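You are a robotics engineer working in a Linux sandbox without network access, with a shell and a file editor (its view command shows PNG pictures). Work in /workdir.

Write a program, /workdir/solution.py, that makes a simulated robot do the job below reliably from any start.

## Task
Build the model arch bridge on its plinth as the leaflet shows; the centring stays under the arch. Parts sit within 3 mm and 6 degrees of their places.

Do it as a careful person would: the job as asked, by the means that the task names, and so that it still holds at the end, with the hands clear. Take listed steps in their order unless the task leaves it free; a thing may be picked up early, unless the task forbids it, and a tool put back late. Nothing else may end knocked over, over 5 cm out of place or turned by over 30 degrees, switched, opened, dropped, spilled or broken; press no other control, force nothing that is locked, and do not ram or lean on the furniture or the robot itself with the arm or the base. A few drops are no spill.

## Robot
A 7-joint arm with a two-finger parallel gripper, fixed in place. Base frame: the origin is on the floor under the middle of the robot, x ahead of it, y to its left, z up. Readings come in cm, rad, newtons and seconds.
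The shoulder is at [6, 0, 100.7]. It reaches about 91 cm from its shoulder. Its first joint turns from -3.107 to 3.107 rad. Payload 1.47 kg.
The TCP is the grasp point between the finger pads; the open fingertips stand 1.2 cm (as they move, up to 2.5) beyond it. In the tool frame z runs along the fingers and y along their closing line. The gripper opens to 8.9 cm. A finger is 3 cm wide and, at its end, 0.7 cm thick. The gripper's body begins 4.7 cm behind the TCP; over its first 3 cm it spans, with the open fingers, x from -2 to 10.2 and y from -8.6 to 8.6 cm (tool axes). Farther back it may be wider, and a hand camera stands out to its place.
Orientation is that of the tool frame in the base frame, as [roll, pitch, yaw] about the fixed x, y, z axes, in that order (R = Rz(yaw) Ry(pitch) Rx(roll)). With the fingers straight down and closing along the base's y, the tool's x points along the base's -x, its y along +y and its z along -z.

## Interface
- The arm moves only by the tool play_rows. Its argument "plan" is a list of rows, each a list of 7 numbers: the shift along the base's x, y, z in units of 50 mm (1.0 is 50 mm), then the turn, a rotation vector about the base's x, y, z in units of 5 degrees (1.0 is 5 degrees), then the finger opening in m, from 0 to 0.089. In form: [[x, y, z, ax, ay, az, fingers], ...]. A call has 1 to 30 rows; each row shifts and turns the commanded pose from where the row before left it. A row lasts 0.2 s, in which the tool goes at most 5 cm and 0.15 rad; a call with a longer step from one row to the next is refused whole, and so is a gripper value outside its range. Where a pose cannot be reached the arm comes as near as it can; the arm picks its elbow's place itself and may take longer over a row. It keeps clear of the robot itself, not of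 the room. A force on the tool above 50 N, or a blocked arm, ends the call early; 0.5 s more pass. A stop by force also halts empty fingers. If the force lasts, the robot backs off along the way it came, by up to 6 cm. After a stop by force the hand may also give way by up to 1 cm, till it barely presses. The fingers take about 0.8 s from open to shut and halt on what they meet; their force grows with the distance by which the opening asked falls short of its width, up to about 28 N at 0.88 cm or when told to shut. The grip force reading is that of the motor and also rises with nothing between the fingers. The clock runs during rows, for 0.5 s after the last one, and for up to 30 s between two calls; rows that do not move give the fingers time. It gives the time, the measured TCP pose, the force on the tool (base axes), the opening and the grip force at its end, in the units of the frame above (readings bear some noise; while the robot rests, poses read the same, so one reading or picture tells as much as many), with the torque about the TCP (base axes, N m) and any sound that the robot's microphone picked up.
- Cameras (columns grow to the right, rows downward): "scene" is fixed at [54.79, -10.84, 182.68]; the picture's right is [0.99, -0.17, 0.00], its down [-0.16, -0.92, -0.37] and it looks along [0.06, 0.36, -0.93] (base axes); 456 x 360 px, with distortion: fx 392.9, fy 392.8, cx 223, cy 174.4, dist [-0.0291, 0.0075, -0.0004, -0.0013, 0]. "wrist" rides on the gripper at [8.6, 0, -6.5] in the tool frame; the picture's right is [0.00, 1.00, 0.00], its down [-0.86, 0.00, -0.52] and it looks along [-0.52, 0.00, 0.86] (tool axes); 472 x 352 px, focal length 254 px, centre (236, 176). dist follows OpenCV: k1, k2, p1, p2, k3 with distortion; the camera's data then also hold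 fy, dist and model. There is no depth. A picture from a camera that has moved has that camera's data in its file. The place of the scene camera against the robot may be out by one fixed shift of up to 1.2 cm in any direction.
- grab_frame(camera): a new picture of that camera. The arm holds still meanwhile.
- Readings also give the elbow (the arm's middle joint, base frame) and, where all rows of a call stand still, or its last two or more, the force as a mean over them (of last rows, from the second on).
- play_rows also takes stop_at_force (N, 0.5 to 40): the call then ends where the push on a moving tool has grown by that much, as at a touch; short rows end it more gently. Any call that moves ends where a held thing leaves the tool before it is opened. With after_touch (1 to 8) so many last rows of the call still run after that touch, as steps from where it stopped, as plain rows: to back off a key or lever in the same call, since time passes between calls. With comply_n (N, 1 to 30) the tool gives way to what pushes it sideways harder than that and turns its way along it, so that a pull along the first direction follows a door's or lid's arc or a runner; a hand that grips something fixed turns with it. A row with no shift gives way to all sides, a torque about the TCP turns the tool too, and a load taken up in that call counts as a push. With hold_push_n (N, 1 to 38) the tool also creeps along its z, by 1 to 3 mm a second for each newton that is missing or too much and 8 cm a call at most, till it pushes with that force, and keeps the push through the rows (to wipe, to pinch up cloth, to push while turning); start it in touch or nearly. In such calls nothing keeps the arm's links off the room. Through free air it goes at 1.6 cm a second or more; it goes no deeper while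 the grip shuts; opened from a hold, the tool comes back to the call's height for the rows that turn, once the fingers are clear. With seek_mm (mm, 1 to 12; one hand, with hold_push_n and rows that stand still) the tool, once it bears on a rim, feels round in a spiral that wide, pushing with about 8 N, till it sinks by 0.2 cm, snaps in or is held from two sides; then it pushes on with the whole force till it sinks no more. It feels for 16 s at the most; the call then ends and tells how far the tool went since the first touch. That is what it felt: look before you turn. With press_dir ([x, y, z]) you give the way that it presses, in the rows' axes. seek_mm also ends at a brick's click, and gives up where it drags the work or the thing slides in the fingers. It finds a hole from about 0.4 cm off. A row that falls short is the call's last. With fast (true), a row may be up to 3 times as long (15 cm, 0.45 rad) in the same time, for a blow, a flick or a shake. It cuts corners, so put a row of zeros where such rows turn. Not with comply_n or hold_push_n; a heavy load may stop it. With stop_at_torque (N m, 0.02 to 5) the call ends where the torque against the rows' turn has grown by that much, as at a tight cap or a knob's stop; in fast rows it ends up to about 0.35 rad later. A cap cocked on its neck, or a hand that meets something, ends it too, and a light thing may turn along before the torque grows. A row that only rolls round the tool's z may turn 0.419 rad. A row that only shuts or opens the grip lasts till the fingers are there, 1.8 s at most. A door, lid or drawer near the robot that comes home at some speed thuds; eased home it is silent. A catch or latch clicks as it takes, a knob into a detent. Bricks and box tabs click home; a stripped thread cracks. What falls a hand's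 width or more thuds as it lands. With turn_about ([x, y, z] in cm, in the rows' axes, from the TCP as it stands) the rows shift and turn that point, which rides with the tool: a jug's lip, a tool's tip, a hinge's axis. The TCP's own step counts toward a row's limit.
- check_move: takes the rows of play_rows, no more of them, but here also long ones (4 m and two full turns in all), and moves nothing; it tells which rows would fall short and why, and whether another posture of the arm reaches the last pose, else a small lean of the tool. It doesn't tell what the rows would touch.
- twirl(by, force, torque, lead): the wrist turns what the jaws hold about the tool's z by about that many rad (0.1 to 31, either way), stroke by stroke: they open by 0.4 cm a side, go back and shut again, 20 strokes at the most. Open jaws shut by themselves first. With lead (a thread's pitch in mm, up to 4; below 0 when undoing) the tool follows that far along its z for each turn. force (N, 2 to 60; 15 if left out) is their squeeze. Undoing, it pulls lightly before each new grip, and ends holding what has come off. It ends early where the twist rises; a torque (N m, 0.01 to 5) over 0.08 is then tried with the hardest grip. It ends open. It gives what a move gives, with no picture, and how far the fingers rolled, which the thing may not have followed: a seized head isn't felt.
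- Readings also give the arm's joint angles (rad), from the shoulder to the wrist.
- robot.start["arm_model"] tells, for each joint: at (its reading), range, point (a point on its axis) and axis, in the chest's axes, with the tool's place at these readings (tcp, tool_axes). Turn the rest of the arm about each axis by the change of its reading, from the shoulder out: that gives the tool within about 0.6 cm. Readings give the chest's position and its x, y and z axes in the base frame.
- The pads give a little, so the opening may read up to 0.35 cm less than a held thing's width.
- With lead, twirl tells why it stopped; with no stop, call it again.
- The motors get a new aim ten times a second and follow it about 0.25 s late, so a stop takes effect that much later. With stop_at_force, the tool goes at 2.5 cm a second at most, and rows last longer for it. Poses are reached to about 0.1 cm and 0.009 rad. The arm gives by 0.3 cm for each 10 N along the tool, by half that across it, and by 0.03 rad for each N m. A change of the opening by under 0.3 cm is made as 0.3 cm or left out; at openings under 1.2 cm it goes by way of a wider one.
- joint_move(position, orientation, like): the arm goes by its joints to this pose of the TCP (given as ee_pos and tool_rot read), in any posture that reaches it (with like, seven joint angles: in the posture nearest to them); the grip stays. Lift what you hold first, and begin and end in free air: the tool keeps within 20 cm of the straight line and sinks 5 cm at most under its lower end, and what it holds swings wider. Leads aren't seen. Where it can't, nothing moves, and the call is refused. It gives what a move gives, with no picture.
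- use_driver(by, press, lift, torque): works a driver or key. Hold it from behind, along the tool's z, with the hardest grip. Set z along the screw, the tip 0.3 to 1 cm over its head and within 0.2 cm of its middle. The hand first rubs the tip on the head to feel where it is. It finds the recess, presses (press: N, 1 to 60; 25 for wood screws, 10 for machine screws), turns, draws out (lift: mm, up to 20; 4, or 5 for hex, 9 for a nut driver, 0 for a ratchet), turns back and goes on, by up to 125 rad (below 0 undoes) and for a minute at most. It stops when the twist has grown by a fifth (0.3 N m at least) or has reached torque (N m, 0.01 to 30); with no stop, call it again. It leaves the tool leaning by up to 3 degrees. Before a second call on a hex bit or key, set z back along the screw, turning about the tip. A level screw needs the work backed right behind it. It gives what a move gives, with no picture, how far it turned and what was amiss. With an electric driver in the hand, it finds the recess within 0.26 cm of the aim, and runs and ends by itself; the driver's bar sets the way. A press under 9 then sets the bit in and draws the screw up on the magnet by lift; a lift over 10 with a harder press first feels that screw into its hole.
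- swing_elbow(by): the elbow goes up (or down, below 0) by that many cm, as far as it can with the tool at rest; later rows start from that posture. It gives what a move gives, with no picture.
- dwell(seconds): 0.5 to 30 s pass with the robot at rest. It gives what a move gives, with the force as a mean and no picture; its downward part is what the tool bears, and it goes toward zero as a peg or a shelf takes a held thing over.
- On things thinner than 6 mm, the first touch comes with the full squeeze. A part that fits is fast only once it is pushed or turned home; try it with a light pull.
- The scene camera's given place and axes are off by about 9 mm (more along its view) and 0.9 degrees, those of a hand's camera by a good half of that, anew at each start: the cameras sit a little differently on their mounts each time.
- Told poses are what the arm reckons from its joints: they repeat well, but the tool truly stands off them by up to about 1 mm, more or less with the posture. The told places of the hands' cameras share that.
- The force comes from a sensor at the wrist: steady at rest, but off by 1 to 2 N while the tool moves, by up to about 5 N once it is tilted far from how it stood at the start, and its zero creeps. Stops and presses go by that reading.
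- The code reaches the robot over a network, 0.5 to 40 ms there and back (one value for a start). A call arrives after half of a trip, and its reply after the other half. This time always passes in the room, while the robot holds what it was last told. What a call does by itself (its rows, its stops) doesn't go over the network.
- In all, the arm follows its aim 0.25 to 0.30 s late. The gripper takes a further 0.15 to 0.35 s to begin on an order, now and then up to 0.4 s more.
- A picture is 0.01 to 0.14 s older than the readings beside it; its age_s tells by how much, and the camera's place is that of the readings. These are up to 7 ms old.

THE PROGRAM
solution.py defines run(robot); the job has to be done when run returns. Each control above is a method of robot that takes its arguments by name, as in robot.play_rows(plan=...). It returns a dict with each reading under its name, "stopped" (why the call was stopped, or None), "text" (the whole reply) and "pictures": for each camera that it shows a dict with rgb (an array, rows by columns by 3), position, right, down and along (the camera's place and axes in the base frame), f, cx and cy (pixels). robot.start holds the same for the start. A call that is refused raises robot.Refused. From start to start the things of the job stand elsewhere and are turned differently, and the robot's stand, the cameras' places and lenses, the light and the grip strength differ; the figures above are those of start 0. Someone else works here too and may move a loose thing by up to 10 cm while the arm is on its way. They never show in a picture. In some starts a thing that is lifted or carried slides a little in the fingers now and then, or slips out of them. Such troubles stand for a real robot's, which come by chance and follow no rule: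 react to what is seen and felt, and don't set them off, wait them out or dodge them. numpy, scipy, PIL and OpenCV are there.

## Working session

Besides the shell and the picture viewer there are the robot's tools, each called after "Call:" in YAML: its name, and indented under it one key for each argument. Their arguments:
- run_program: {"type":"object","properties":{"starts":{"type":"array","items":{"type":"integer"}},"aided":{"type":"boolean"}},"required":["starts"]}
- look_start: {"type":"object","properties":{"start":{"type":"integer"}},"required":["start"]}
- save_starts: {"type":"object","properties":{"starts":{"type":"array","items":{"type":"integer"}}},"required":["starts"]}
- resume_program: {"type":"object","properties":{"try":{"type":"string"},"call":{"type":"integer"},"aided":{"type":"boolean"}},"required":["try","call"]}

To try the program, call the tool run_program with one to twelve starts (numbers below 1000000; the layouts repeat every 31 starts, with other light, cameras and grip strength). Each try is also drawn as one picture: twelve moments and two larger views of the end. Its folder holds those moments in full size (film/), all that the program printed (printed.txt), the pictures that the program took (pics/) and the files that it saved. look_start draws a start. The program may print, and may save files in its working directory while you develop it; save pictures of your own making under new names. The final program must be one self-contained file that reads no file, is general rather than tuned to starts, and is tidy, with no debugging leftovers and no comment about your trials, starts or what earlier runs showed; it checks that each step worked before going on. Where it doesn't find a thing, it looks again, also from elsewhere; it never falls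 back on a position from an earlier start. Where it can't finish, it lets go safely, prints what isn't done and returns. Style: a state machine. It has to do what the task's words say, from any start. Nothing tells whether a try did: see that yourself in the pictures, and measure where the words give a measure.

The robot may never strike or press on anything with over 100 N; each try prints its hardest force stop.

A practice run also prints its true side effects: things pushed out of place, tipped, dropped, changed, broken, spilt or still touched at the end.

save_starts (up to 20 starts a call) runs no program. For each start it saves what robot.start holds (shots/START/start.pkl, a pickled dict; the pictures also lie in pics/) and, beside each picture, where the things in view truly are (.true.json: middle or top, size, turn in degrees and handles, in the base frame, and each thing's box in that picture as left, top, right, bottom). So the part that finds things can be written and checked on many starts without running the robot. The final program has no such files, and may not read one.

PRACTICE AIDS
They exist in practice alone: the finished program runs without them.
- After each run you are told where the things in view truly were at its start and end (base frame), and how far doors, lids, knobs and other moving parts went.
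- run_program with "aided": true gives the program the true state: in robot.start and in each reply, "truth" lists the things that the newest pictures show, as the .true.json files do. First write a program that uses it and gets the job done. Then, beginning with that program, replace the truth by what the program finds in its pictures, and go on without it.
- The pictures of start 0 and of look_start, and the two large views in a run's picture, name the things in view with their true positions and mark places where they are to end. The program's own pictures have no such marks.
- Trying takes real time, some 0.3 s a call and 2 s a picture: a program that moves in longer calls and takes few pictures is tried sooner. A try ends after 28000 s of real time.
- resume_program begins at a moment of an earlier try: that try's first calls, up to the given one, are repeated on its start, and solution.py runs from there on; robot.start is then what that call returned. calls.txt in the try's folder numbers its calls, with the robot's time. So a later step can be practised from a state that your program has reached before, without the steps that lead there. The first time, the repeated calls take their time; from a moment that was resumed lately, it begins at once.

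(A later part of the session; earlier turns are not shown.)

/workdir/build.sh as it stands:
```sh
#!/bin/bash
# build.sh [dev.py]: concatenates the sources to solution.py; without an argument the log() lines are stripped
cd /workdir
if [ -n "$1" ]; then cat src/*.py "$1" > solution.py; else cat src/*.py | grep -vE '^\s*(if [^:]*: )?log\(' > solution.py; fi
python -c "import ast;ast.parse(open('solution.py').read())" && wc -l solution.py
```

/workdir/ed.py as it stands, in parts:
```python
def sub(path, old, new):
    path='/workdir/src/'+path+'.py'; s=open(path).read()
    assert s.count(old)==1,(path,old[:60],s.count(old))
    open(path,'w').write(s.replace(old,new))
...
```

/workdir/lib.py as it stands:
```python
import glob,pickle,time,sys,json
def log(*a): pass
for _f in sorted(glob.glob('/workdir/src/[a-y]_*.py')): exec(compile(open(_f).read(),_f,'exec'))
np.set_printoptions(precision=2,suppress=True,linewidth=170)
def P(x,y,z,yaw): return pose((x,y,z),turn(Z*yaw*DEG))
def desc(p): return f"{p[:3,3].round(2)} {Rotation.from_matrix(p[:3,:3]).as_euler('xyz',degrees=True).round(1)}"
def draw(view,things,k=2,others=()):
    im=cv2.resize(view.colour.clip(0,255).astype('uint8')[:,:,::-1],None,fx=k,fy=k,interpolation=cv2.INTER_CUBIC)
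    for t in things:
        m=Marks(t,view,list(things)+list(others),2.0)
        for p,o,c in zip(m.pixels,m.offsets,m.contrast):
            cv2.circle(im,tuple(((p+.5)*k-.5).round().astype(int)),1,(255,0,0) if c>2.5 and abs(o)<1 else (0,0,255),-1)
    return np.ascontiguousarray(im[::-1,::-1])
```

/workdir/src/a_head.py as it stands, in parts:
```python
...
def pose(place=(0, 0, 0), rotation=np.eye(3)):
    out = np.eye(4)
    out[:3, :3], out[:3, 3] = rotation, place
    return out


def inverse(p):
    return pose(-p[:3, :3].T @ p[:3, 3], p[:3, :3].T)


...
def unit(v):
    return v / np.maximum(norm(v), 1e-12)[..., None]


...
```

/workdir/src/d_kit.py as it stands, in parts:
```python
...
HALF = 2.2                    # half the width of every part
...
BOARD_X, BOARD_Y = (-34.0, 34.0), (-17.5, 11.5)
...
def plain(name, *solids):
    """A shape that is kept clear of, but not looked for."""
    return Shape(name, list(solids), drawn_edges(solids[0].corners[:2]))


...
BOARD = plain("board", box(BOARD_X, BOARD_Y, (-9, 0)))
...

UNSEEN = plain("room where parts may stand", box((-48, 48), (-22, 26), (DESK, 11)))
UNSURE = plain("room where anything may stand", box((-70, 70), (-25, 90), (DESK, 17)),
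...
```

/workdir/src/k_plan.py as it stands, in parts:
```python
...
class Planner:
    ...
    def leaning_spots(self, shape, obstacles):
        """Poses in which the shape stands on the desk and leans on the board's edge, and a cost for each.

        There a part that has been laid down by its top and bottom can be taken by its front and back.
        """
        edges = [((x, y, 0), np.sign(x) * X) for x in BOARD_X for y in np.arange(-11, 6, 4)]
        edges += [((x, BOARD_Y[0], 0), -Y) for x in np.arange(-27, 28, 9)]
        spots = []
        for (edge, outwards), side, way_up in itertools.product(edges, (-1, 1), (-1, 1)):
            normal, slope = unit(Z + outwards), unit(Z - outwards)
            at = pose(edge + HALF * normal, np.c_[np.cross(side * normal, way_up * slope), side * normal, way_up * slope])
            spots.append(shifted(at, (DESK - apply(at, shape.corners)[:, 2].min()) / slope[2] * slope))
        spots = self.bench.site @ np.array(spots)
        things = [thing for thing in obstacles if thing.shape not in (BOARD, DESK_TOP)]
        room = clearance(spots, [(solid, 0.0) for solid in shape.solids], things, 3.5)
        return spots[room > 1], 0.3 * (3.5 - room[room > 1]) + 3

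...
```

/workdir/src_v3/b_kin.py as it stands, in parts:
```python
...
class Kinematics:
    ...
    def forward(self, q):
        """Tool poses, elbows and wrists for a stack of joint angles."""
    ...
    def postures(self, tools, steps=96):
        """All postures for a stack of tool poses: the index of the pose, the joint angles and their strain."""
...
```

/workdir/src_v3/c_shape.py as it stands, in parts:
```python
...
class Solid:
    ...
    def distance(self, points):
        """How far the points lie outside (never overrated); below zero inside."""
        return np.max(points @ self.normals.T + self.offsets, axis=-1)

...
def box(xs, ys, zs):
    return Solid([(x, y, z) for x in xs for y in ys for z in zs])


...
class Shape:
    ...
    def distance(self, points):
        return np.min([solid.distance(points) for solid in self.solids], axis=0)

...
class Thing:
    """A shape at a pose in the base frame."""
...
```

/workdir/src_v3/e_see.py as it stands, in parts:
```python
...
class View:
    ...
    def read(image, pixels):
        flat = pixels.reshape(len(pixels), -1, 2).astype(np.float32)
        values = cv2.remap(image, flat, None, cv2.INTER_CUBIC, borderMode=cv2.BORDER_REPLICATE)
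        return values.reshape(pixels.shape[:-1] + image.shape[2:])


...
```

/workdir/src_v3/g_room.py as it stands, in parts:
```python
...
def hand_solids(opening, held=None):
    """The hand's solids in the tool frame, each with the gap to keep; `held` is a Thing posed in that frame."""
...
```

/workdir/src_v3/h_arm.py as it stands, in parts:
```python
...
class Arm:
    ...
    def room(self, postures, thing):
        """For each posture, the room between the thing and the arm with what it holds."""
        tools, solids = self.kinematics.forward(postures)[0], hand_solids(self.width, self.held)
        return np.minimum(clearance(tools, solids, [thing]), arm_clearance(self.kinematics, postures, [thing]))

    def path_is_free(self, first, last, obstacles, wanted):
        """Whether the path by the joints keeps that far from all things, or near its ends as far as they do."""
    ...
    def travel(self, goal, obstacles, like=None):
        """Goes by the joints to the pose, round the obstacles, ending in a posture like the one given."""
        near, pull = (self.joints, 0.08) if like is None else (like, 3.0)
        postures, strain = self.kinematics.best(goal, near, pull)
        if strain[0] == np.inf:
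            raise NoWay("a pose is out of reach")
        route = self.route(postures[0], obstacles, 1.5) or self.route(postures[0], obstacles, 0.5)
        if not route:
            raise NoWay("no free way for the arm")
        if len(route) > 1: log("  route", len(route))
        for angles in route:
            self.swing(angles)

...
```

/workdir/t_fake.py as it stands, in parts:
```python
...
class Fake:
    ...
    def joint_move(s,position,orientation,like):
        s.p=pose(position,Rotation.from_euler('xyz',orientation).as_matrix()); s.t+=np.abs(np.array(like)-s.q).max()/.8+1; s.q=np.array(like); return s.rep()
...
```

View /workdir/runs/016_start1/film.png

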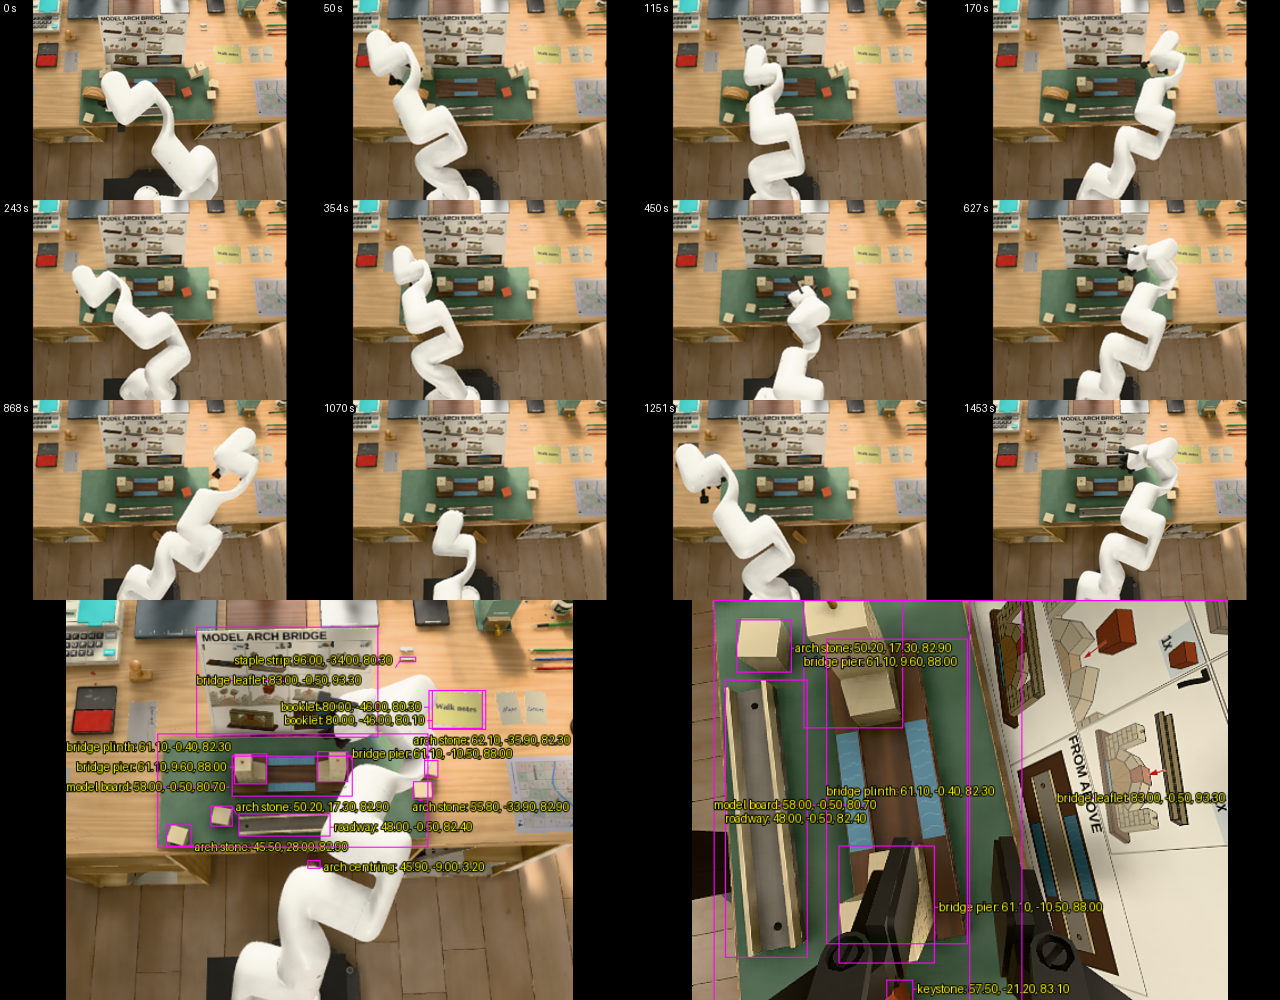

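```bash
cd /workdir && sed -n 52,75p runs/016_start1/log.txt | cut -c1-220; cat rec.py; python rec.py 016_start1 14 15 16 17 2>&1 | tail -3
```

```text
STATE take 350.600 [real 517 cpu 37 call 44]
  width 6.360 27.800 [-0.5  0.   0.3]
picture #14 call48 cam[-16.2   1.5  13.5]
  held [0.92, 0.87, 0.85, 0.48, 0.43, 0.63, 0.22, 0.85, 0.37, 0.49, 0.29, 0.42] [-0.065 -0.067 -0.019 -0.001 -0.004 -0.001]
STATE put_aside 354.700 [real 527 cpu 38 call 48]
  access [1.671] [8.16]
  route 5
  gap 0.285
STATE release 367.400 [real 553 cpu 38 call 54]
   call 56 play_rows  None ['heard: thud']
STATE inspect 371.500 [real 562 cpu 38 call 56]
  route 2
picture #15 call60 cam[ 34.5 -31.7  20.5]
picture #16 call63 cam[ 31.  -19.9  25.7]
  steady [-0.015  0.006 -0.03  -0.001  0.002  0.001] 0.887 117.000 [0.92 0.   0.84]
  steady [-0.046 -0.004 -0.028 -0.001  0.002  0.001] 0.932 38.000 [0.92 0.   0.99]
  refit roadway 0.827 [ 0.008 -0.017 -0.022  0.002 -0.017  0.002]
  refit pier 0.848 [-0.002  0.001  0.006 -0.     0.     0.001]
  refit keystone 0.994 [-0.001 -0.004 -0.001  0.017 -0.003  0.003]
  refit arch stone 0.703 [-0.078 -0.068 -0.037 -0.01   0.01  -0.003]
  refit arch stone 0.946 [-0.082 -0.005 -0.017  0.033  0.012 -0.001]
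  refit centring 0.094 [-0.046 -0.725 -0.299 -0.125 -0.036 -0.05 ]
picture #17 call66 cam[ 26.9 -18.4  34.8]
picture #18 call69 cam[ 24.3 -32.3  31.6]
# rec.py <run dir> <idx...> : overlays what the program believed AFTER each picture (state at the next one) -> v/rec.png
from lib import *
NAMES={s.name:s for s in KIT}
def load_rec(d):
    r=pickle.load(open(f'/workdir/runs/{d}/rec.pkl','rb'))
    for x in r['rec']: x['pic']['rgb']=cv2.imdecode(x['pic']['rgb'],1)
    return r
def view_of(x):
    m=Mount(); m.correction=x['mount']; return View(x['pic'],x['g'],m)
def things_of(x,v):
    t=[Thing(NAMES[n],a) for n,a in x['parts']]+[Thing(PLINTH,x.get('plinth',x['site']))]
    if x['held']: t.append(Thing(NAMES[x['held'][0]],v.hand@x['held'][1]))
    return t
def sheet(ims,cols,out='v/rec.png'):
    while len(ims)%cols: ims.append(ims[0]*0)
    cv2.imwrite(out,np.vstack([np.hstack(ims[i:i+cols]) for i in range(0,len(ims),cols)]))
if __name__=='__main__':
    r=load_rec(sys.argv[1])['rec']; ims=[]
    ids=[a for a in sys.argv[2:] if not a.startswith('-')]
    k=1.5 if len(ids)<=4 else 1
    for a in ids:
        i=int(a); v=view_of(r[i]); x=r[min(i+1,len(r)-1)] if '-n' in sys.argv else r[i]
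        im=draw(v,[] if '-p' in sys.argv else things_of(x,v),k); cv2.putText(im,a,(5,20),0,.7,(0,255,255),2); ims.append(im)
    sheet(ims,2 if len(ims)<=4 else 3)
```

View /workdir/v/rec.png

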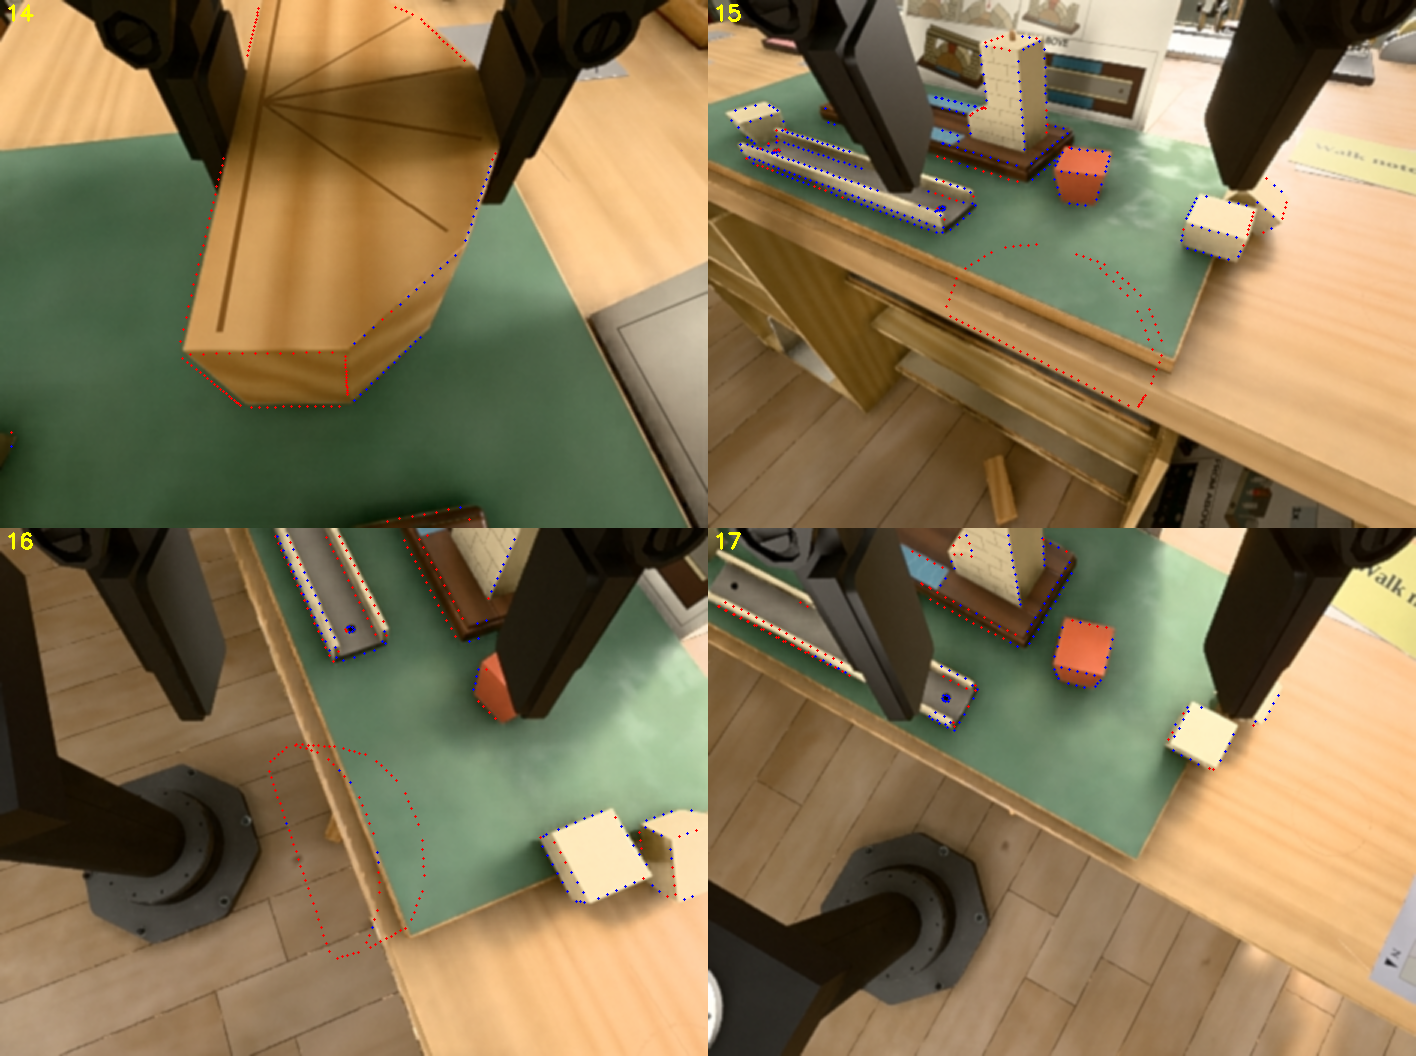

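```bash
cd /workdir && cat ed.py && cat t_drop.py && cat t_fake.py | head -120
```

```text
def sub(path, old, new):
    path='/workdir/src/'+path+'.py'; s=open(path).read()
    assert s.count(old)==1,(path,old[:60],s.count(old))
    open(path,'w').write(s.replace(old,new))
def between(path,a,b,new):
    path='/workdir/src/'+path+'.py'; s=open(path).read(); assert s.count(a)==1,(a,s.count(a)); i=s.index(a); j=s.index(b,i+1) if b else len(s)
    open(path,'w').write(s[:i]+new+s[j:])
# t_drop.py <shape> <layouts...>: the fake with one part lying in each of its resting poses when its turn comes
import lib,t_fake,copy
from lib import *
shape={s.name.split()[-1]:s for s in KIT}[sys.argv[1]]
for L in [int(a) for a in sys.argv[2:] if a[0]!='-']:
    d0=pickle.load(open(f'lay/{L}.pkl','rb')); site=d0['site']; rnd=np.random.default_rng(L)
    step=max(s.step for s in SLOTS if s.shape is shape)
    for R in shape.resting_turns(3*DEG):
        if R[2,2]>.99: continue
        parts=list(d0['parts']); built=[]
        last=[s for s in SLOTS if s.shape is shape][-1]
        for s in SLOTS[:SLOTS.index(last)+1]:
            i=next(i for i,p in enumerate(parts) if p[0]==s.shape.name); p=parts.pop(i)
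            if s is not last: built.append((p[0],site@s.ways[0]))
        things=[Thing(t_fake.NAMES[n],a) for n,a in parts+built]+[Thing(PLINTH,site)]
        for _ in range(2000):
            Q=about_z(rnd.uniform(-np.pi,np.pi))@R; o=np.r_[rnd.uniform(-30,30),rnd.uniform(-14,6),0]-Q@shape.middle; o[2]=-(shape.corners@Q[2]).min()
            at=site@pose(o,Q)
            if clearance(at,[(s,0.) for s in shape.solids],things)[0]>.3: break
        print('layout',L,'up',R[2].round(1),flush=True)
        class Done(Exception): pass
        nm=Planner.next_move
        def next_move(self):
            if self.bench.part_in(last): return None
            return nm(self)
        Planner.next_move=next_move; Job.check=lambda self:None; lib.MOST_MOVES=8
        t=time.time(); t_fake.trial(dict(d0,parts=built+parts+[(shape.name,at)])); Planner.next_move=nm
# t_fake.py <layout files or survey starts...> : runs the state machine on a kinematic fake with perfect perception
import lib,os
from lib import *
NAMES={s.name:s for s in KIT}
VERB='-v' in sys.argv
def layouts():
    return {int(f.split('/')[-1][:-4]):f for f in glob.glob('/workdir/lay/*.pkl')}
class Fake:
    class Refused(Exception): pass
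    def __init__(s,start):
        s.start=dict(start,pictures={'scene':None}); s.kin=Kinematics(start); s.q=np.array(start['joint angles']); s.w=8.9; s.t=0; s.n=0
        s.p=s.kin.forward(s.q)[0][0]; s.jump=0
    def rep(s,stopped=None):
        s.n+=1
        return dict(stopped=stopped,time_s=s.t,ee_pos=s.p[:3,3].copy(),tool_rot=Rotation.from_matrix(s.p[:3,:3]).as_euler('xyz'),ft_force=[0,0,0],moment=[0,0,0],grip_width=s.w,grip_force=0,**{'joint angles':s.q.copy()})
    def dwell(s,seconds): s.t+=seconds; return s.rep()
    def grab_frame(s,camera):
        c=s.p@CAMERA
        return dict(pictures={camera:dict(rgb=np.zeros((352,472,3),np.uint8),position=c[:3,3],right=c[:3,0],down=c[:3,1],along=c[:3,2],f=254,cx=236,cy=176)})
    def joint_move(s,position,orientation,like):
        s.p=pose(position,Rotation.from_euler('xyz',orientation).as_matrix()); s.t+=np.abs(np.array(like)-s.q).max()/.8+1; s.q=np.array(like); return s.rep()
    def play_rows(s,plan,stop_at_force=None):
        j=s.job
        for r in plan:
            p=nudged(s.p,np.r_[np.array(r[:3])*5,np.array(r[3:6])*5*DEG]); s.t+=.2
            if j.arm.held and stop_at_force and r[2]<0 and j.seat is not None and norm((p-j.seat)[:2,3])<1.5 and p[2,3]<j.seat[2,3]: return s.rep('touch')
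            q,st=s.kin.best(p,s.q,3.0)
            if st[0]==np.inf: print('   FAKE unreachable row'); return s.rep('unreachable')
            if np.abs(q[0]-s.q).max()>1: print('   FAKE posture jump',s.q,q[0])
            s.p,s.q=p,q[0]
            s.w=r[6]*100
            if j.move and s.w<j.move.grip.widths[0]-.5: s.w=j.move.grip.widths[0]
        return s.rep()
def trial(d):
    f=Fake(d['start']); job=f.job=Job(f); b=job.bench; out=[]
    def find_site(p,side): b.site=b.plinth.at=d['site']; return [b.look(*w) for w in PLINTH_VIEWS]
    def find_missing(*a):
        if not b.parts: b.parts=[Thing(NAMES[n],a) for n,a in d['parts']]
    def measure_held(view,turning=None):
        if turning is not None: job.arm.held.at=turning
    b.find_site,b.find_missing,b.measure_held=find_site,find_missing,measure_held
    b.update=b.steady=b.follow_plinth=lambda *a,**k:None; b.refit=lambda part,*a,**k:(part,1.0)
    def log(*a):
        if a[0]=='MOVE':
            m=a[1]; c=lambda at:apply(inverse(b.site)@at,m.part.shape.middle).round(0).astype(int).tolist()
            tl=lambda t:int(np.arccos(-t[2,2])/DEG)
            out.append(f"{m.part.shape.name[-5:]}{c(m.part.at)}>{m.slot.name if m.slot else str(c(m.target))+str((inverse(b.site)@m.target)[2,:3].round(1))} k{m.grip.kinds[0]} t{tl(m.part.at@m.tool)}/{tl(m.target@m.grip.tools[0])}{' ASKEW%d'%(norm(difference(m.tool,m.grip.tools[0])[3:])/DEG) if m.askew else ''}")
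            if VERB: print('  ',out[-1],flush=True)
        elif a[0]=='  route': job.legs+=a[1]-1
        elif VERB and a[0] in('table','best spot'): print('  ',*a)
    lib.log=log; job.legs=0; job.run()
    print('   moves',job.moves-1,'troubles',job.troubles,'time %.0f'%f.t,'legs',job.legs,'|',' ; '.join(o for o in out if '>[' in o or 't_drop' in sys.argv[0]))
if __name__=='__main__':
    L=layouts()
    for s in [int(a) for a in sys.argv[1:] if a[0]!='-'] or sorted(L):
        print('layout',s,flush=True); t=time.time(); trial(pickle.load(open(L[s],'rb'))); print('   cpu %.0f'%(time.time()-t),flush=True)
```

```bash
cd /workdir && python - <<'E'
from ed import *
sub('k_plan','''        edges = [((x, y, 0), np.sign(x) * X) for x in BOARD_X for y in np.arange(-11, 6, 4)]
        edges += [((x, BOARD_Y[0], 0), -Y) for x in np.arange(-27, 28, 9)]
        spots = []
        for (edge, outwards), side, way_up in itertools.product(edges, (-1, 1), (-1, 1)):
            normal, slope = unit(Z + outwards), unit(Z - outwards)
            at = pose(edge + HALF * normal, np.c_[np.cross(side * normal, way_up * slope), side * normal, way_up * slope])
''','''        spots = []
        for x, y, side, way_up in itertools.product(BOARD_X, np.arange(-10, 6, 3), (-1, 1), (-1, 1)):
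            normal, slope = unit(Z + np.sign(x) * X), unit(Z - np.sign(x) * X)
            axes = np.c_[side * way_up * np.cross(normal, slope), side * normal, way_up * slope]
            at = pose((x, y, 0) + HALF * normal, axes)
''')
sub('k_plan',"leans on the board's edge","leans on an end of the board")
s=open('t_fake.py').read()
if 'exposure' not in s:
    s=s.replace("""    def joint_move(s,position,orientation,like):
""","""    def joint_move(s,position,orientation,like):
        if s.job.arm.held: # exposure
            m=(inverse(s.job.bench.site)@s.kin.forward(s.q+np.linspace(0,1,30)[:,None]*(np.array(like)-s.q))[0])@np.r_[s.job.arm.held.middle,1]
            s.expo.setdefault(s.job.moves,[]).append((m[:,1].min(),m[:,2].max()))
""").replace("s.jump=0","s.jump=0; s.expo={}").replace("    print('   moves'","    print('   y/z',' '.join('%.0f/%.0f'%(min(a for a,b in v),max(b for a,b in v)) for v in f.expo.values()))\n    print('   moves'")
    open('t_fake.py','w').write(s)
E
ls lay | tr '\n' ' '; export OMP_NUM_THREADS=1; (python t_fake.py 0 1 2 3 > v/f1.txt 2>&1 & python t_fake.py 4 5 6 11 > v/f2.txt 2>&1; wait); cat v/f1.txt v/f2.txt | cut -c1-200
```

```text
0.pkl 1.pkl 10.pkl 11.pkl 12.pkl 13.pkl 14.pkl 16.pkl 17.pkl 19.pkl 2.pkl 21.pkl 22.pkl 23.pkl 24.pkl 25.pkl 26.pkl 27.pkl 28.pkl 29.pkl 3.pkl 30.pkl 4.pkl 5.pkl 6.pkl 7.pkl 8.pkl 9.pkl layout 0
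The bridge stands.
   y/z -5/12 3/14 -8/22 -5/19 -16/13 -12/15 -7/17 -16/13 -5/16 -13/16
   moves 10 troubles 0 time 417 legs 25 | pier[37, 7, 5]>[22, 3, 5][0. 0. 1.] k25 t53/69 ASKEW10
   cpu 71
layout 1
The bridge stands.
   y/z -4/14 -4/12 -9/17 -15/19 -11/19 -5/17 -4/16 -4/17 -13/14
   moves 9 troubles 0 time 407 legs 23 | 
   cpu 56
layout 2
The bridge stands.
   y/z -5/18 -5/22 -10/10 -12/20 0/18 -0/16 -13/13 -12/14 -11/16 -13/16
   moves 10 troubles 0 time 421 legs 27 | stone[37, 0, 1]>[-22, 5, 2][-1.   0.   0.2] k124 t59/31
   cpu 57
layout 3
The bridge stands.
   y/z -4/11 -4/18 -14/12 -13/18 -11/7 -12/19 -11/16 -6/18 -4/16 -17/15
   moves 10 troubles 0 time 412 legs 21 | stone[20, -1, 1]>[20, -11, 1][ 0. -0.  1.] k255 t9/9
   cpu 56
layout 4
The bridge stands.
   y/z -5/14 -5/12 -5/18 -13/15 -13/18 -15/12 -13/15 -5/16 -13/14
   moves 9 troubles 0 time 376 legs 19 | 
   cpu 56
layout 5
   FAKE posture jump [-0.01 -0.    0.23  2.09 -0.01  1.07  0.99] [ 1.09  0.   -0.87  2.1  -0.01  1.05  0.99]
The bridge stands.
   y/z -5/14 -5/11 -9/18 -11/17 -11/18 -14/13 -15/13 -5/16 -13/14
   moves 9 troubles 0 time 370 legs 15 | 
   cpu 48
layout 6
The bridge stands.
   y/z -5/11 -1/5 -7/12 -5/9 -14/13 -10/12 -12/8 -15/16 -10/16 -16/12 -2/24 -9/15 -13/14
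   moves 13 troubles 0 time 505 legs 30 | pier[29, 20, 1]>[24, -1, 2][-0.  1.  0.] k240 t50/49 ASKEW9 ; pier[24, -1, 2]>[24, -1, 5][-0. -0.  1.] k146 t10/79 ; stone[35, -11, 1]>[-22, -5, 1][-0. -0.  1
   cpu 107
layout 11
The bridge stands.
   y/z -5/14 -5/11 -5/17 -13/19 -14/15 -10/14 -5/16 -11/15 -13/14
   moves 9 troubles 0 time 366 legs 20 | 
   cpu 48
```

```bash
cd /workdir && python - <<'E'
from ed import *
sub('d_kit','''UNSEEN = plain(''','''BRINK = plain("room where a falling part would miss the desk", box((-150, 150), (-150, -14.5), (-90, 90)))
UNSEEN = plain(''')
sub('h_arm','''        tools, solids = self.kinematics.forward(postures)[0], hand_solids(self.width, self.held)
''','''        tools, solids = self.kinematics.forward(postures)[0], hand_solids(self.width, self.held)
        if thing.shape is BRINK:
            return thing.distance(tools[:, :3] @ np.r_[self.held.middle, 1])
''')
sub('h_arm','''        route = self.route(postures[0], obstacles, 1.5) or self.route(postures[0], obstacles, 0.5)
''','''        brinks = [Thing(BRINK, thing.at) for thing in obstacles if thing.shape is BOARD and self.held]
        route = (self.route(postures[0], obstacles + brinks, 1.5) or self.route(postures[0], obstacles + brinks, 0.7)
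                 or self.route(postures[0], obstacles, 0.5))
''')
E
export OMP_NUM_THREADS=1; (python t_fake.py 0 3 > v/f1.txt 2>&1 & python t_drop.py centring 1 14 > v/f2.txt 2>&1; wait); cat v/f1.txt v/f2.txt | cut -c1-250; ./build.sh dev.py
```

```text
layout 0
The bridge stands.
   y/z -5/12 3/14 -8/22 -5/19 -16/13 -12/15 -7/17 -16/13 -5/16 -13/16
   moves 10 troubles 0 time 418 legs 26 | pier[37, 7, 5]>[22, 3, 5][0. 0. 1.] k25 t53/69 ASKEW10
   cpu 73
layout 3
The bridge stands.
   y/z -4/11 -4/18 -9/19 -13/18 -11/7 -12/19 -11/16 -6/18 -4/16 -13/29
   moves 10 troubles 0 time 414 legs 21 | stone[20, -1, 1]>[20, -11, 1][ 0. -0.  1.] k255 t9/9
   cpu 58
layout 1 up [0. 1. 0.]
Not done: left lower stone, right lower stone, left upper stone, right upper stone, keystone, roadway
   y/z -7/8 -11/15
   moves 2 troubles 0 time 123 legs 9 | tring[-20, 5, 2]>[-35, -7, 2][-0.   0.7  0.7] k119 t9/45 ; tring[-35, -7, 2]>centring k54 t45/0
layout 1 up [-0.  0. -1.]
Not done: left lower stone, right lower stone, left upper stone, right upper stone, keystone, roadway
   y/z -2/8 -3/8 -7/8 -11/15
   moves 4 troubles 0 time 191 legs 10 | tring[-23, -2, 3]>[-35, -1, 2][ 0.   0.7 -0.7] k36 t0/45 ; tring[-35, -1, 2]>[-26, -3, 2][-0.  1.  0.] k116 t48/19 ; tring[-26, -3, 2]>[-35, -7, 2][-0.   0.7  0.7] k119 t10/45 ; tring[-35, -7, 2]>centring k54 
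layout 1 up [-0. -1.  0.]
Not done: left lower stone, right lower stone, left upper stone, right upper stone, keystone, roadway
   y/z -7/8 -11/15
   moves 2 troubles 0 time 122 legs 6 | tring[-25, 3, 2]>[-35, -7, 2][ 0.  -0.7  0.7] k137 t10/45 ; tring[-35, -7, 2]>centring k18 t45/0
layout 14 up [0. 1. 0.]
Not done: left lower stone, right lower stone, left upper stone, right upper stone, keystone, roadway
   y/z -1/8 -5/21
   moves 2 troubles 0 time 113 legs 3 | tring[-20, 2, 2]>[-35, -1, 2][0.  0.7 0.7] k118 t0/45 ; tring[-35, -1, 2]>centring k54 t44/0
layout 14 up [-0.  0. -1.]
Not done: left lower stone, right lower stone, left upper stone, right upper stone, keystone, roadway
   y/z -1/8 -1/8 -5/21
   moves 3 troubles 0 time 150 legs 4 | tring[-27, 5, 3]>[-35, -1, 2][ 0.  -0.7 -0.7] k0 t0/44 ; tring[-35, -1, 2]>[-35, -1, 2][-0.  -0.7  0.7] k100 t45/45 ; tring[-35, -1, 2]>centring k18 t44/0
layout 14 up [-0. -1.  0.]
Not done: left lower stone, right lower stone, left upper stone, right upper stone, keystone, roadway
   y/z -1/8 -5/21
   moves 2 troubles 0 time 113 legs 3 | tring[-25, 6, 2]>[-35, -1, 2][-0.  -0.7  0.7] k100 t0/45 ; tring[-35, -1, 2]>centring k18 t44/0
2055 solution.py
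```

Call:
resume_program:
  try: "015_start1"
  call: 133
  aided: true

```text
start 1: the program ran to its end; ended at 863 s after 379 calls; force stops 0; side effects: none; picture: runs/017_start1/film.png
truly, at the start (base frame, cm): bridge pier middle [68.3, 19.9, 86.8], turned -90.0 degrees; bridge pier middle [68.4, -26.8, 86.8], turned -70.0 degrees; arch centring middle [58.0, 25.1, 84.7], turned -101.0 degrees; arch stone middle [45.5, 28.0, 82.9], turned -17.0 degrees; arch stone middle [50.2, 17.3, 82.9], turned -12.0 degrees; arch stone middle [55.8, -33.9, 82.9], turned 0.0 degrees; arch stone middle [62.1, -35.9, 82.3], turned 178.0 degrees; keystone middle [57.5, -21.2, 83.1], turned -74.0 degrees; roadway middle [48.0, -0.5, 82.4], turned -89.0 degrees; model board middle [58.0, -0.5, 80.7], turned -90.0 degrees; bridge plinth middle [61.0, -0.5, 82.3], turned -90.0 degrees
truly, at the end (base frame, cm): bridge pier middle [61.1, 9.6, 88.0], turned 90.0 degrees; bridge pier middle [61.0, -10.5, 88.0], turned -91.0 degrees; arch centring middle [61.1, -0.4, 85.9], turned 90.0 degrees; arch stone middle [61.2, 6.0, 87.5], turned -90.0 degrees; arch stone middle [61.1, -6.9, 87.5], turned -91.0 degrees; arch stone middle [61.2, -4.0, 89.6], turned 89.0 degrees; arch stone middle [61.0, 3.1, 89.7], turned -90.0 degrees; keystone middle [61.1, -0.5, 90.6], turned 90.0 degrees; roadway middle [61.1, -0.4, 93.4], turned 90.0 degrees; model board middle [58.0, -0.5, 80.7], turned -90.0 degrees; bridge plinth middle [61.1, -0.4, 82.3], turned -90.0 degrees; bridge leaflet middle [83.0, -0.5, 93.3], turned -90.0 degrees
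truly, parts that move: label printer print key slides from 0 (shut) to 3 (open) mm: -0 at the start, -0 to -0 on the way, -0 at the end
approach: a part is no longer where it was
take: the arch stone doesn't come up
The bridge stands.
```

```bash
cd /workdir; grep -nE "TROUBLE|MOVE|best spot|gap|call [0-9]+ |part centring|JUDGE" runs/017_start1/log.txt | grep -v "^[0-9]*:STATE" | cut -c1-230 | head -60; n=$(grep -n "doesn't come up" runs/017_start1/log.txt | cut -d: -f1); sed -n "$((n-22)),$((n+30))p" runs/017_start1/log.txt | cut -c1-200
```

```text
42:best spot 8.965 2.203 166 48
43:MOVE centring mid[-24.71   2.97   2.24] rpy[ 90.4  -0.4 171.7] err[0.17 0.14 0.27] -> centring mid[-34.82 -10.     2.3 ] rpy[45.  0. 90.] err[-12.77  10.29   0.25] kind 119 open 8.1 | z[-0.18  0.02 -0.98] x[-1.   0.1  0.2] tcp[
48:  part centring mid[-24.73   2.91   2.33] rpy[ 90.4  -0.5 171.7] err[0.11 0.16 0.36] 0.992
51:  part centring mid[-24.74   2.88   2.3 ] rpy[ 90.5  -0.4 171.7] err[0.07 0.17 0.32] 0.848
59:  gap 0.055
87:MOVE centring mid[-34.82  -9.99   2.41] rpy[45.4 -1.1 89.6] err[0.04 0.19 0.26] -> centring kind 54 open 6.2 | z[-0.71  0.02 -0.7 ] x[0. 1. 0.] tcp[-32.3 -10.1   4.9] | z[ 0. -0. -1.] x[1. 0. 0.] tcp[0.  0.  7.9]
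92:  part centring mid[-34.73  -9.84   2.43] rpy[45.4 -0.1 90.3] err[0.19 0.1  0.28] 0.885
95:  part centring mid[-34.76  -9.82   2.39] rpy[45.3  0.2 90.5] err[0.21 0.13 0.24] 0.940
117:  gap 0.186 [ 0.199  0.201 -0.001] [0.03 0.02 0.  ]
133:MOVE arch stone mid[-28.44 -15.85   1.31] rpy[  -0.3   -2.1 -106. ] err[0.07 0.13 0.03] -> left lower stone kind 57 open 6.2 | z[ 0.12  0.45 -0.88] x[-0.2 -0.8 -0.5] tcp[-29.  -17.7   3.4] | z[ 0.31 -0.   -0.95] x[1.  0.  0.3]
142:TROUBLE a part is no longer where it was
165:MOVE arch stone mid[-27.18  -7.82   1.41] rpy[ 0.2 -0.5 75.6] err[0.19 0.15 0.18] -> left lower stone kind 57 open 6.2 | z[-0.13 -0.48 -0.87] x[ 0.2  0.8 -0.5] tcp[-26.7  -5.9   3.4] | z[ 0.31 -0.   -0.95] x[1.  0.  0.3] tcp[-
187:  gap -0.066 [ 0.401 -0.095  0.7  ] [0.04 0.   0.01]
204:MOVE arch stone mid[-17.77 -11.03   1.38] rpy[ 1.1  0.5 79.1] err[0.15 0.15 0.13] -> right lower stone kind 15 open 6.2 | z[ 0.08  0.49 -0.87] x[-0.2 -0.9 -0.5] tcp[-18.1 -12.9   3.4] | z[-0.31 -0.   -0.95] x[-1.  -0.   0.3] t
233:  gap -0.039 [ 0.401 -0.194  0.901] [ 0.03 -0.03  0.  ]
251:MOVE arch stone mid[33.53 -5.08  1.4 ] rpy[  1.6   0.7 -89.2] err[0.34 0.03 0.21] -> right upper stone kind 54 open 6.2 | z[ 0.03  0.01 -1.  ] x[ 0. -1. -0.] tcp[33.5 -4.7  3.1] | z[-0.41 -0.   -0.91] x[ 0.9  0.  -0.4] tcp[3.9
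265:   call 200 play_rows stopped in row 5: the held thing left the tool; the commande None []
267:TROUBLE the arch stone doesn't come up
291:MOVE arch stone mid[33.47 -5.14  1.37] rpy[  0.3   0.1 -89.8] err[ 0.27 -0.01  0.18] -> right upper stone kind 54 open 6.2 | z[ 0.  0. -1.] x[ 0. -1. -0.] tcp[33.5 -4.8  3. ] | z[-0.41 -0.   -0.91] x[ 0.9  0.  -0.4] tcp[ 3.8 -
318:  gap 0.016 [-0.4    0.206  1.199] [ 0.02 -0.01  0.04]
336:MOVE arch stone mid[35.54  1.16  0.79] rpy[29.9 -0.7 88.6] err[0.27 0.09 0.23] -> left upper stone kind 16 open 6.2 | z[-0.46  0.36 -0.81] x[-0.2 -0.9 -0.3] tcp[36.8  0.2  3. ] | z[ 0.07  0.   -1.  ] x[1.  0.  0.1] tcp[-3.7  0
361:  gap 0.132 [-0.001  0.406  0.998] [-0.05  0.05  0.  ]
378:MOVE keystone mid[20.76 -3.54  1.63] rpy[   0.    -0.9 -163.4] err[0.21 0.09 0.24] -> keystone kind 54 open 6.2 | z[-0.01 -0.   -1.  ] x[-1.  -0.3  0. ] tcp[20.8 -3.5  3.3] | z[-0.  0. -1.] x[ 1.  0. -0.] tcp[-0.   0.  10.8]
401:  gap -0.003 [0.199 0.509 1.397] [0.06 0.06 0.01]
418:MOVE roadway mid[  0.12 -13.09   0.97] rpy[   0.4   -0.2 -178.6] err[0.23 0.06 0.21] -> roadway kind 54 open 6.2 | z[-0.   -0.01 -1.  ] x[-1. -0.  0.] tcp[ -3.5 -13.2   2.7] | z[-0.  0. -1.] x[ 1.  0. -0.] tcp[ 3.6  0.  13.7]
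443:  gap -0.017 [-0.1    0.007  1.3  ] [0.18 0.   0.01]
483:JUDGE worst 1.4
  refit centring 0.885 [-0.004 -0.025  0.004  0.    -0.002  0.   ]
  refit arch stone 0.834 [ 0.006  0.012  0.011 -0.001  0.     0.   ]
  refit arch stone 0.905 [ 0.012 -0.011  0.01  -0.004  0.    -0.001]
misses left pier[-0.6 -0.2  0.1]0.3 right pier[0.7 0.2 0.3]0.2 centring[-0.3  0.2  0.2]0.5 left lower stone[-0.4  0.6  0.3]0.3 right lower stone[0.1 0.1 0.1]0.3
STATE choose 590.400 [real 600 cpu 64 call 190]
table ['left upper stone', 'right upper stone'] [[2.23, 2.23], [0.94, 0.94]]
MOVE arch stone mid[33.53 -5.08  1.4 ] rpy[  1.6   0.7 -89.2] err[0.34 0.03 0.21] -> right upper stone kind 54 open 6.2 | z[ 0.03  0.01 -1.  ] x[ 0. -1. -0.] tcp[33.5 -4.7  3.1] | z[-0.41 -0.   -0.91]
STATE approach 590.400 [real 604 cpu 68 call 190]
picture #43 call194 cam[ 32.8 -13.4  20.4]
  refit keystone 0.966 [-0.05   0.063 -0.082  0.013  0.003  0.006]
  refit arch stone 0.893 [-0.016 -0.106 -0.097  0.002 -0.001  0.003]
  refit arch stone 0.993 [-0.165 -0.073  0.06   0.002  0.021 -0.004]
  part arch stone mid[33.6  -5.2   1.45] rpy[  1.4  -0.4 -89.4] err[ 0.21 -0.05  0.25] 0.990
picture #44 call197 cam[ 33.1 -13.2  13.5]
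  refit keystone 0.986 [-0.106  0.067 -0.032  0.016  0.005  0.006]
  refit arch stone 0.837 [-0.043 -0.108 -0.091 -0.01   0.007  0.001]
  refit arch stone 0.981 [-0.013  0.067 -0.033  0.027 -0.     0.003]
  part arch stone mid[33.58 -5.21  1.41] rpy[  0.3  -0.3 -89.4] err[ 0.2  -0.02  0.22] 0.978
STATE take 606.300 [real 625 cpu 69 call 198]
  width 4.400 27.700 [-0.3  0.   0.5]
   call 200 play_rows stopped in row 5: the held thing left the tool; the commande None []
  not arrived stopped in row 5: the held thing left the tool; the commanded pose is now the measured one [-0.079  0.008  0.04  -0.005  0.002 -0.005]
TROUBLE the arch stone doesn't come up
STATE recover 609.300 [real 632 cpu 69 call 200]
STATE inspect 614.900 [real 639 cpu 69 call 202]
picture #45 call205 cam[ 41.  -18.4  21.4]
picture #46 call208 cam[37.5 -6.7 26.5]
  plinth 106.000 [0.79, 0.86] [-0.05  -0.115  0.001  0.     0.     0.   ]
  steady [-0.009  0.024 -0.004  0.     0.    -0.   ] 0.853 165.000 [0.85 0.46 0.94 0.76 0.84 0.96]
  steady [-0.013 -0.001 -0.001 -0.     0.     0.   ] 0.817 28.000 [0.88 0.   0.58 0.   0.   0.  ]
  refit pier 0.949 [ 0.008 -0.005  0.008 -0.    -0.     0.001]
  refit keystone 0.980 [-0.009  0.164 -0.116  0.022  0.002  0.008]
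  refit arch stone 0.842 [-0.023 -0.018 -0.077  0.006 -0.007  0.005]
picture #47 call211 cam[33.8 -5.3 34.8]
picture #48 call214 cam[ 30.8 -19.2  31.7]
picture #49 call217 cam[19.9 -9.6 31.7]
  refit roadway 0.887 [-0.009  0.004  0.001 -0.001 -0.001 -0.002]
  refit pier 0.884 [ 0.03  -0.016  0.012 -0.001  0.002  0.002]
  refit keystone 0.890 [-0.045 -0.079  0.094  0.003  0.006  0.004]
  refit arch stone 0.816 [ 0.008 -0.005  0.014 -0.     0.    -0.001]
rivals arch stone 343 [0.87, 0.87, 0.64]
rivals arch stone 24 [0.87, 0.87, 0.86, 0.65]
found arch stone mid[33.47 -5.14  1.37] rpy[  0.3   0.1 -89.8] err[ 0.27 -0.01  0.18]
misses left pier[-0.6 -0.2  0.1]0.3 right pier[0.8 0.6 0.4]0.2 centring[-0.3  0.2  0.2]0.5 left lower stone[-0.4  0.6  0.3]0.3 right lower stone[0.1 0.1 0.1]0.3
STATE choose 635.000 [real 671 cpu 74 call 217]
table ['left upper stone', 'right upper stone'] [[2.4, 2.41], [0.9, 0.9]]
MOVE arch stone mid[33.47 -5.14  1.37] rpy[  0.3   0.1 -89.8] err[ 0.27 -0.01  0.18] -> right upper stone kind 54 open 6.2 | z[ 0.  0. -1.] x[ 0. -1. -0.] tcp[33.5 -4.8  3. ] | z[-0.41 -0.   -0.91] x[
STATE approach 635.000 [real 676 cpu 79 call 217]
picture #50 call221 cam[ 33.1 -13.3  20.4]
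  refit keystone 0.967 [ 0.012 -0.002 -0.095 -0.014 -0.005 -0.007]
  refit arch stone 0.885 [ 0.012 -0.066 -0.06  -0.003  0.006 -0.002]
  refit arch stone 0.997 [-0.076 -0.046  0.077 -0.005  0.008 -0.006]
  part arch stone mid[33.5  -5.2   1.44] rpy[  0.3  -0.3 -90.1] err[ 0.21 -0.04  0.24] 0.996
```

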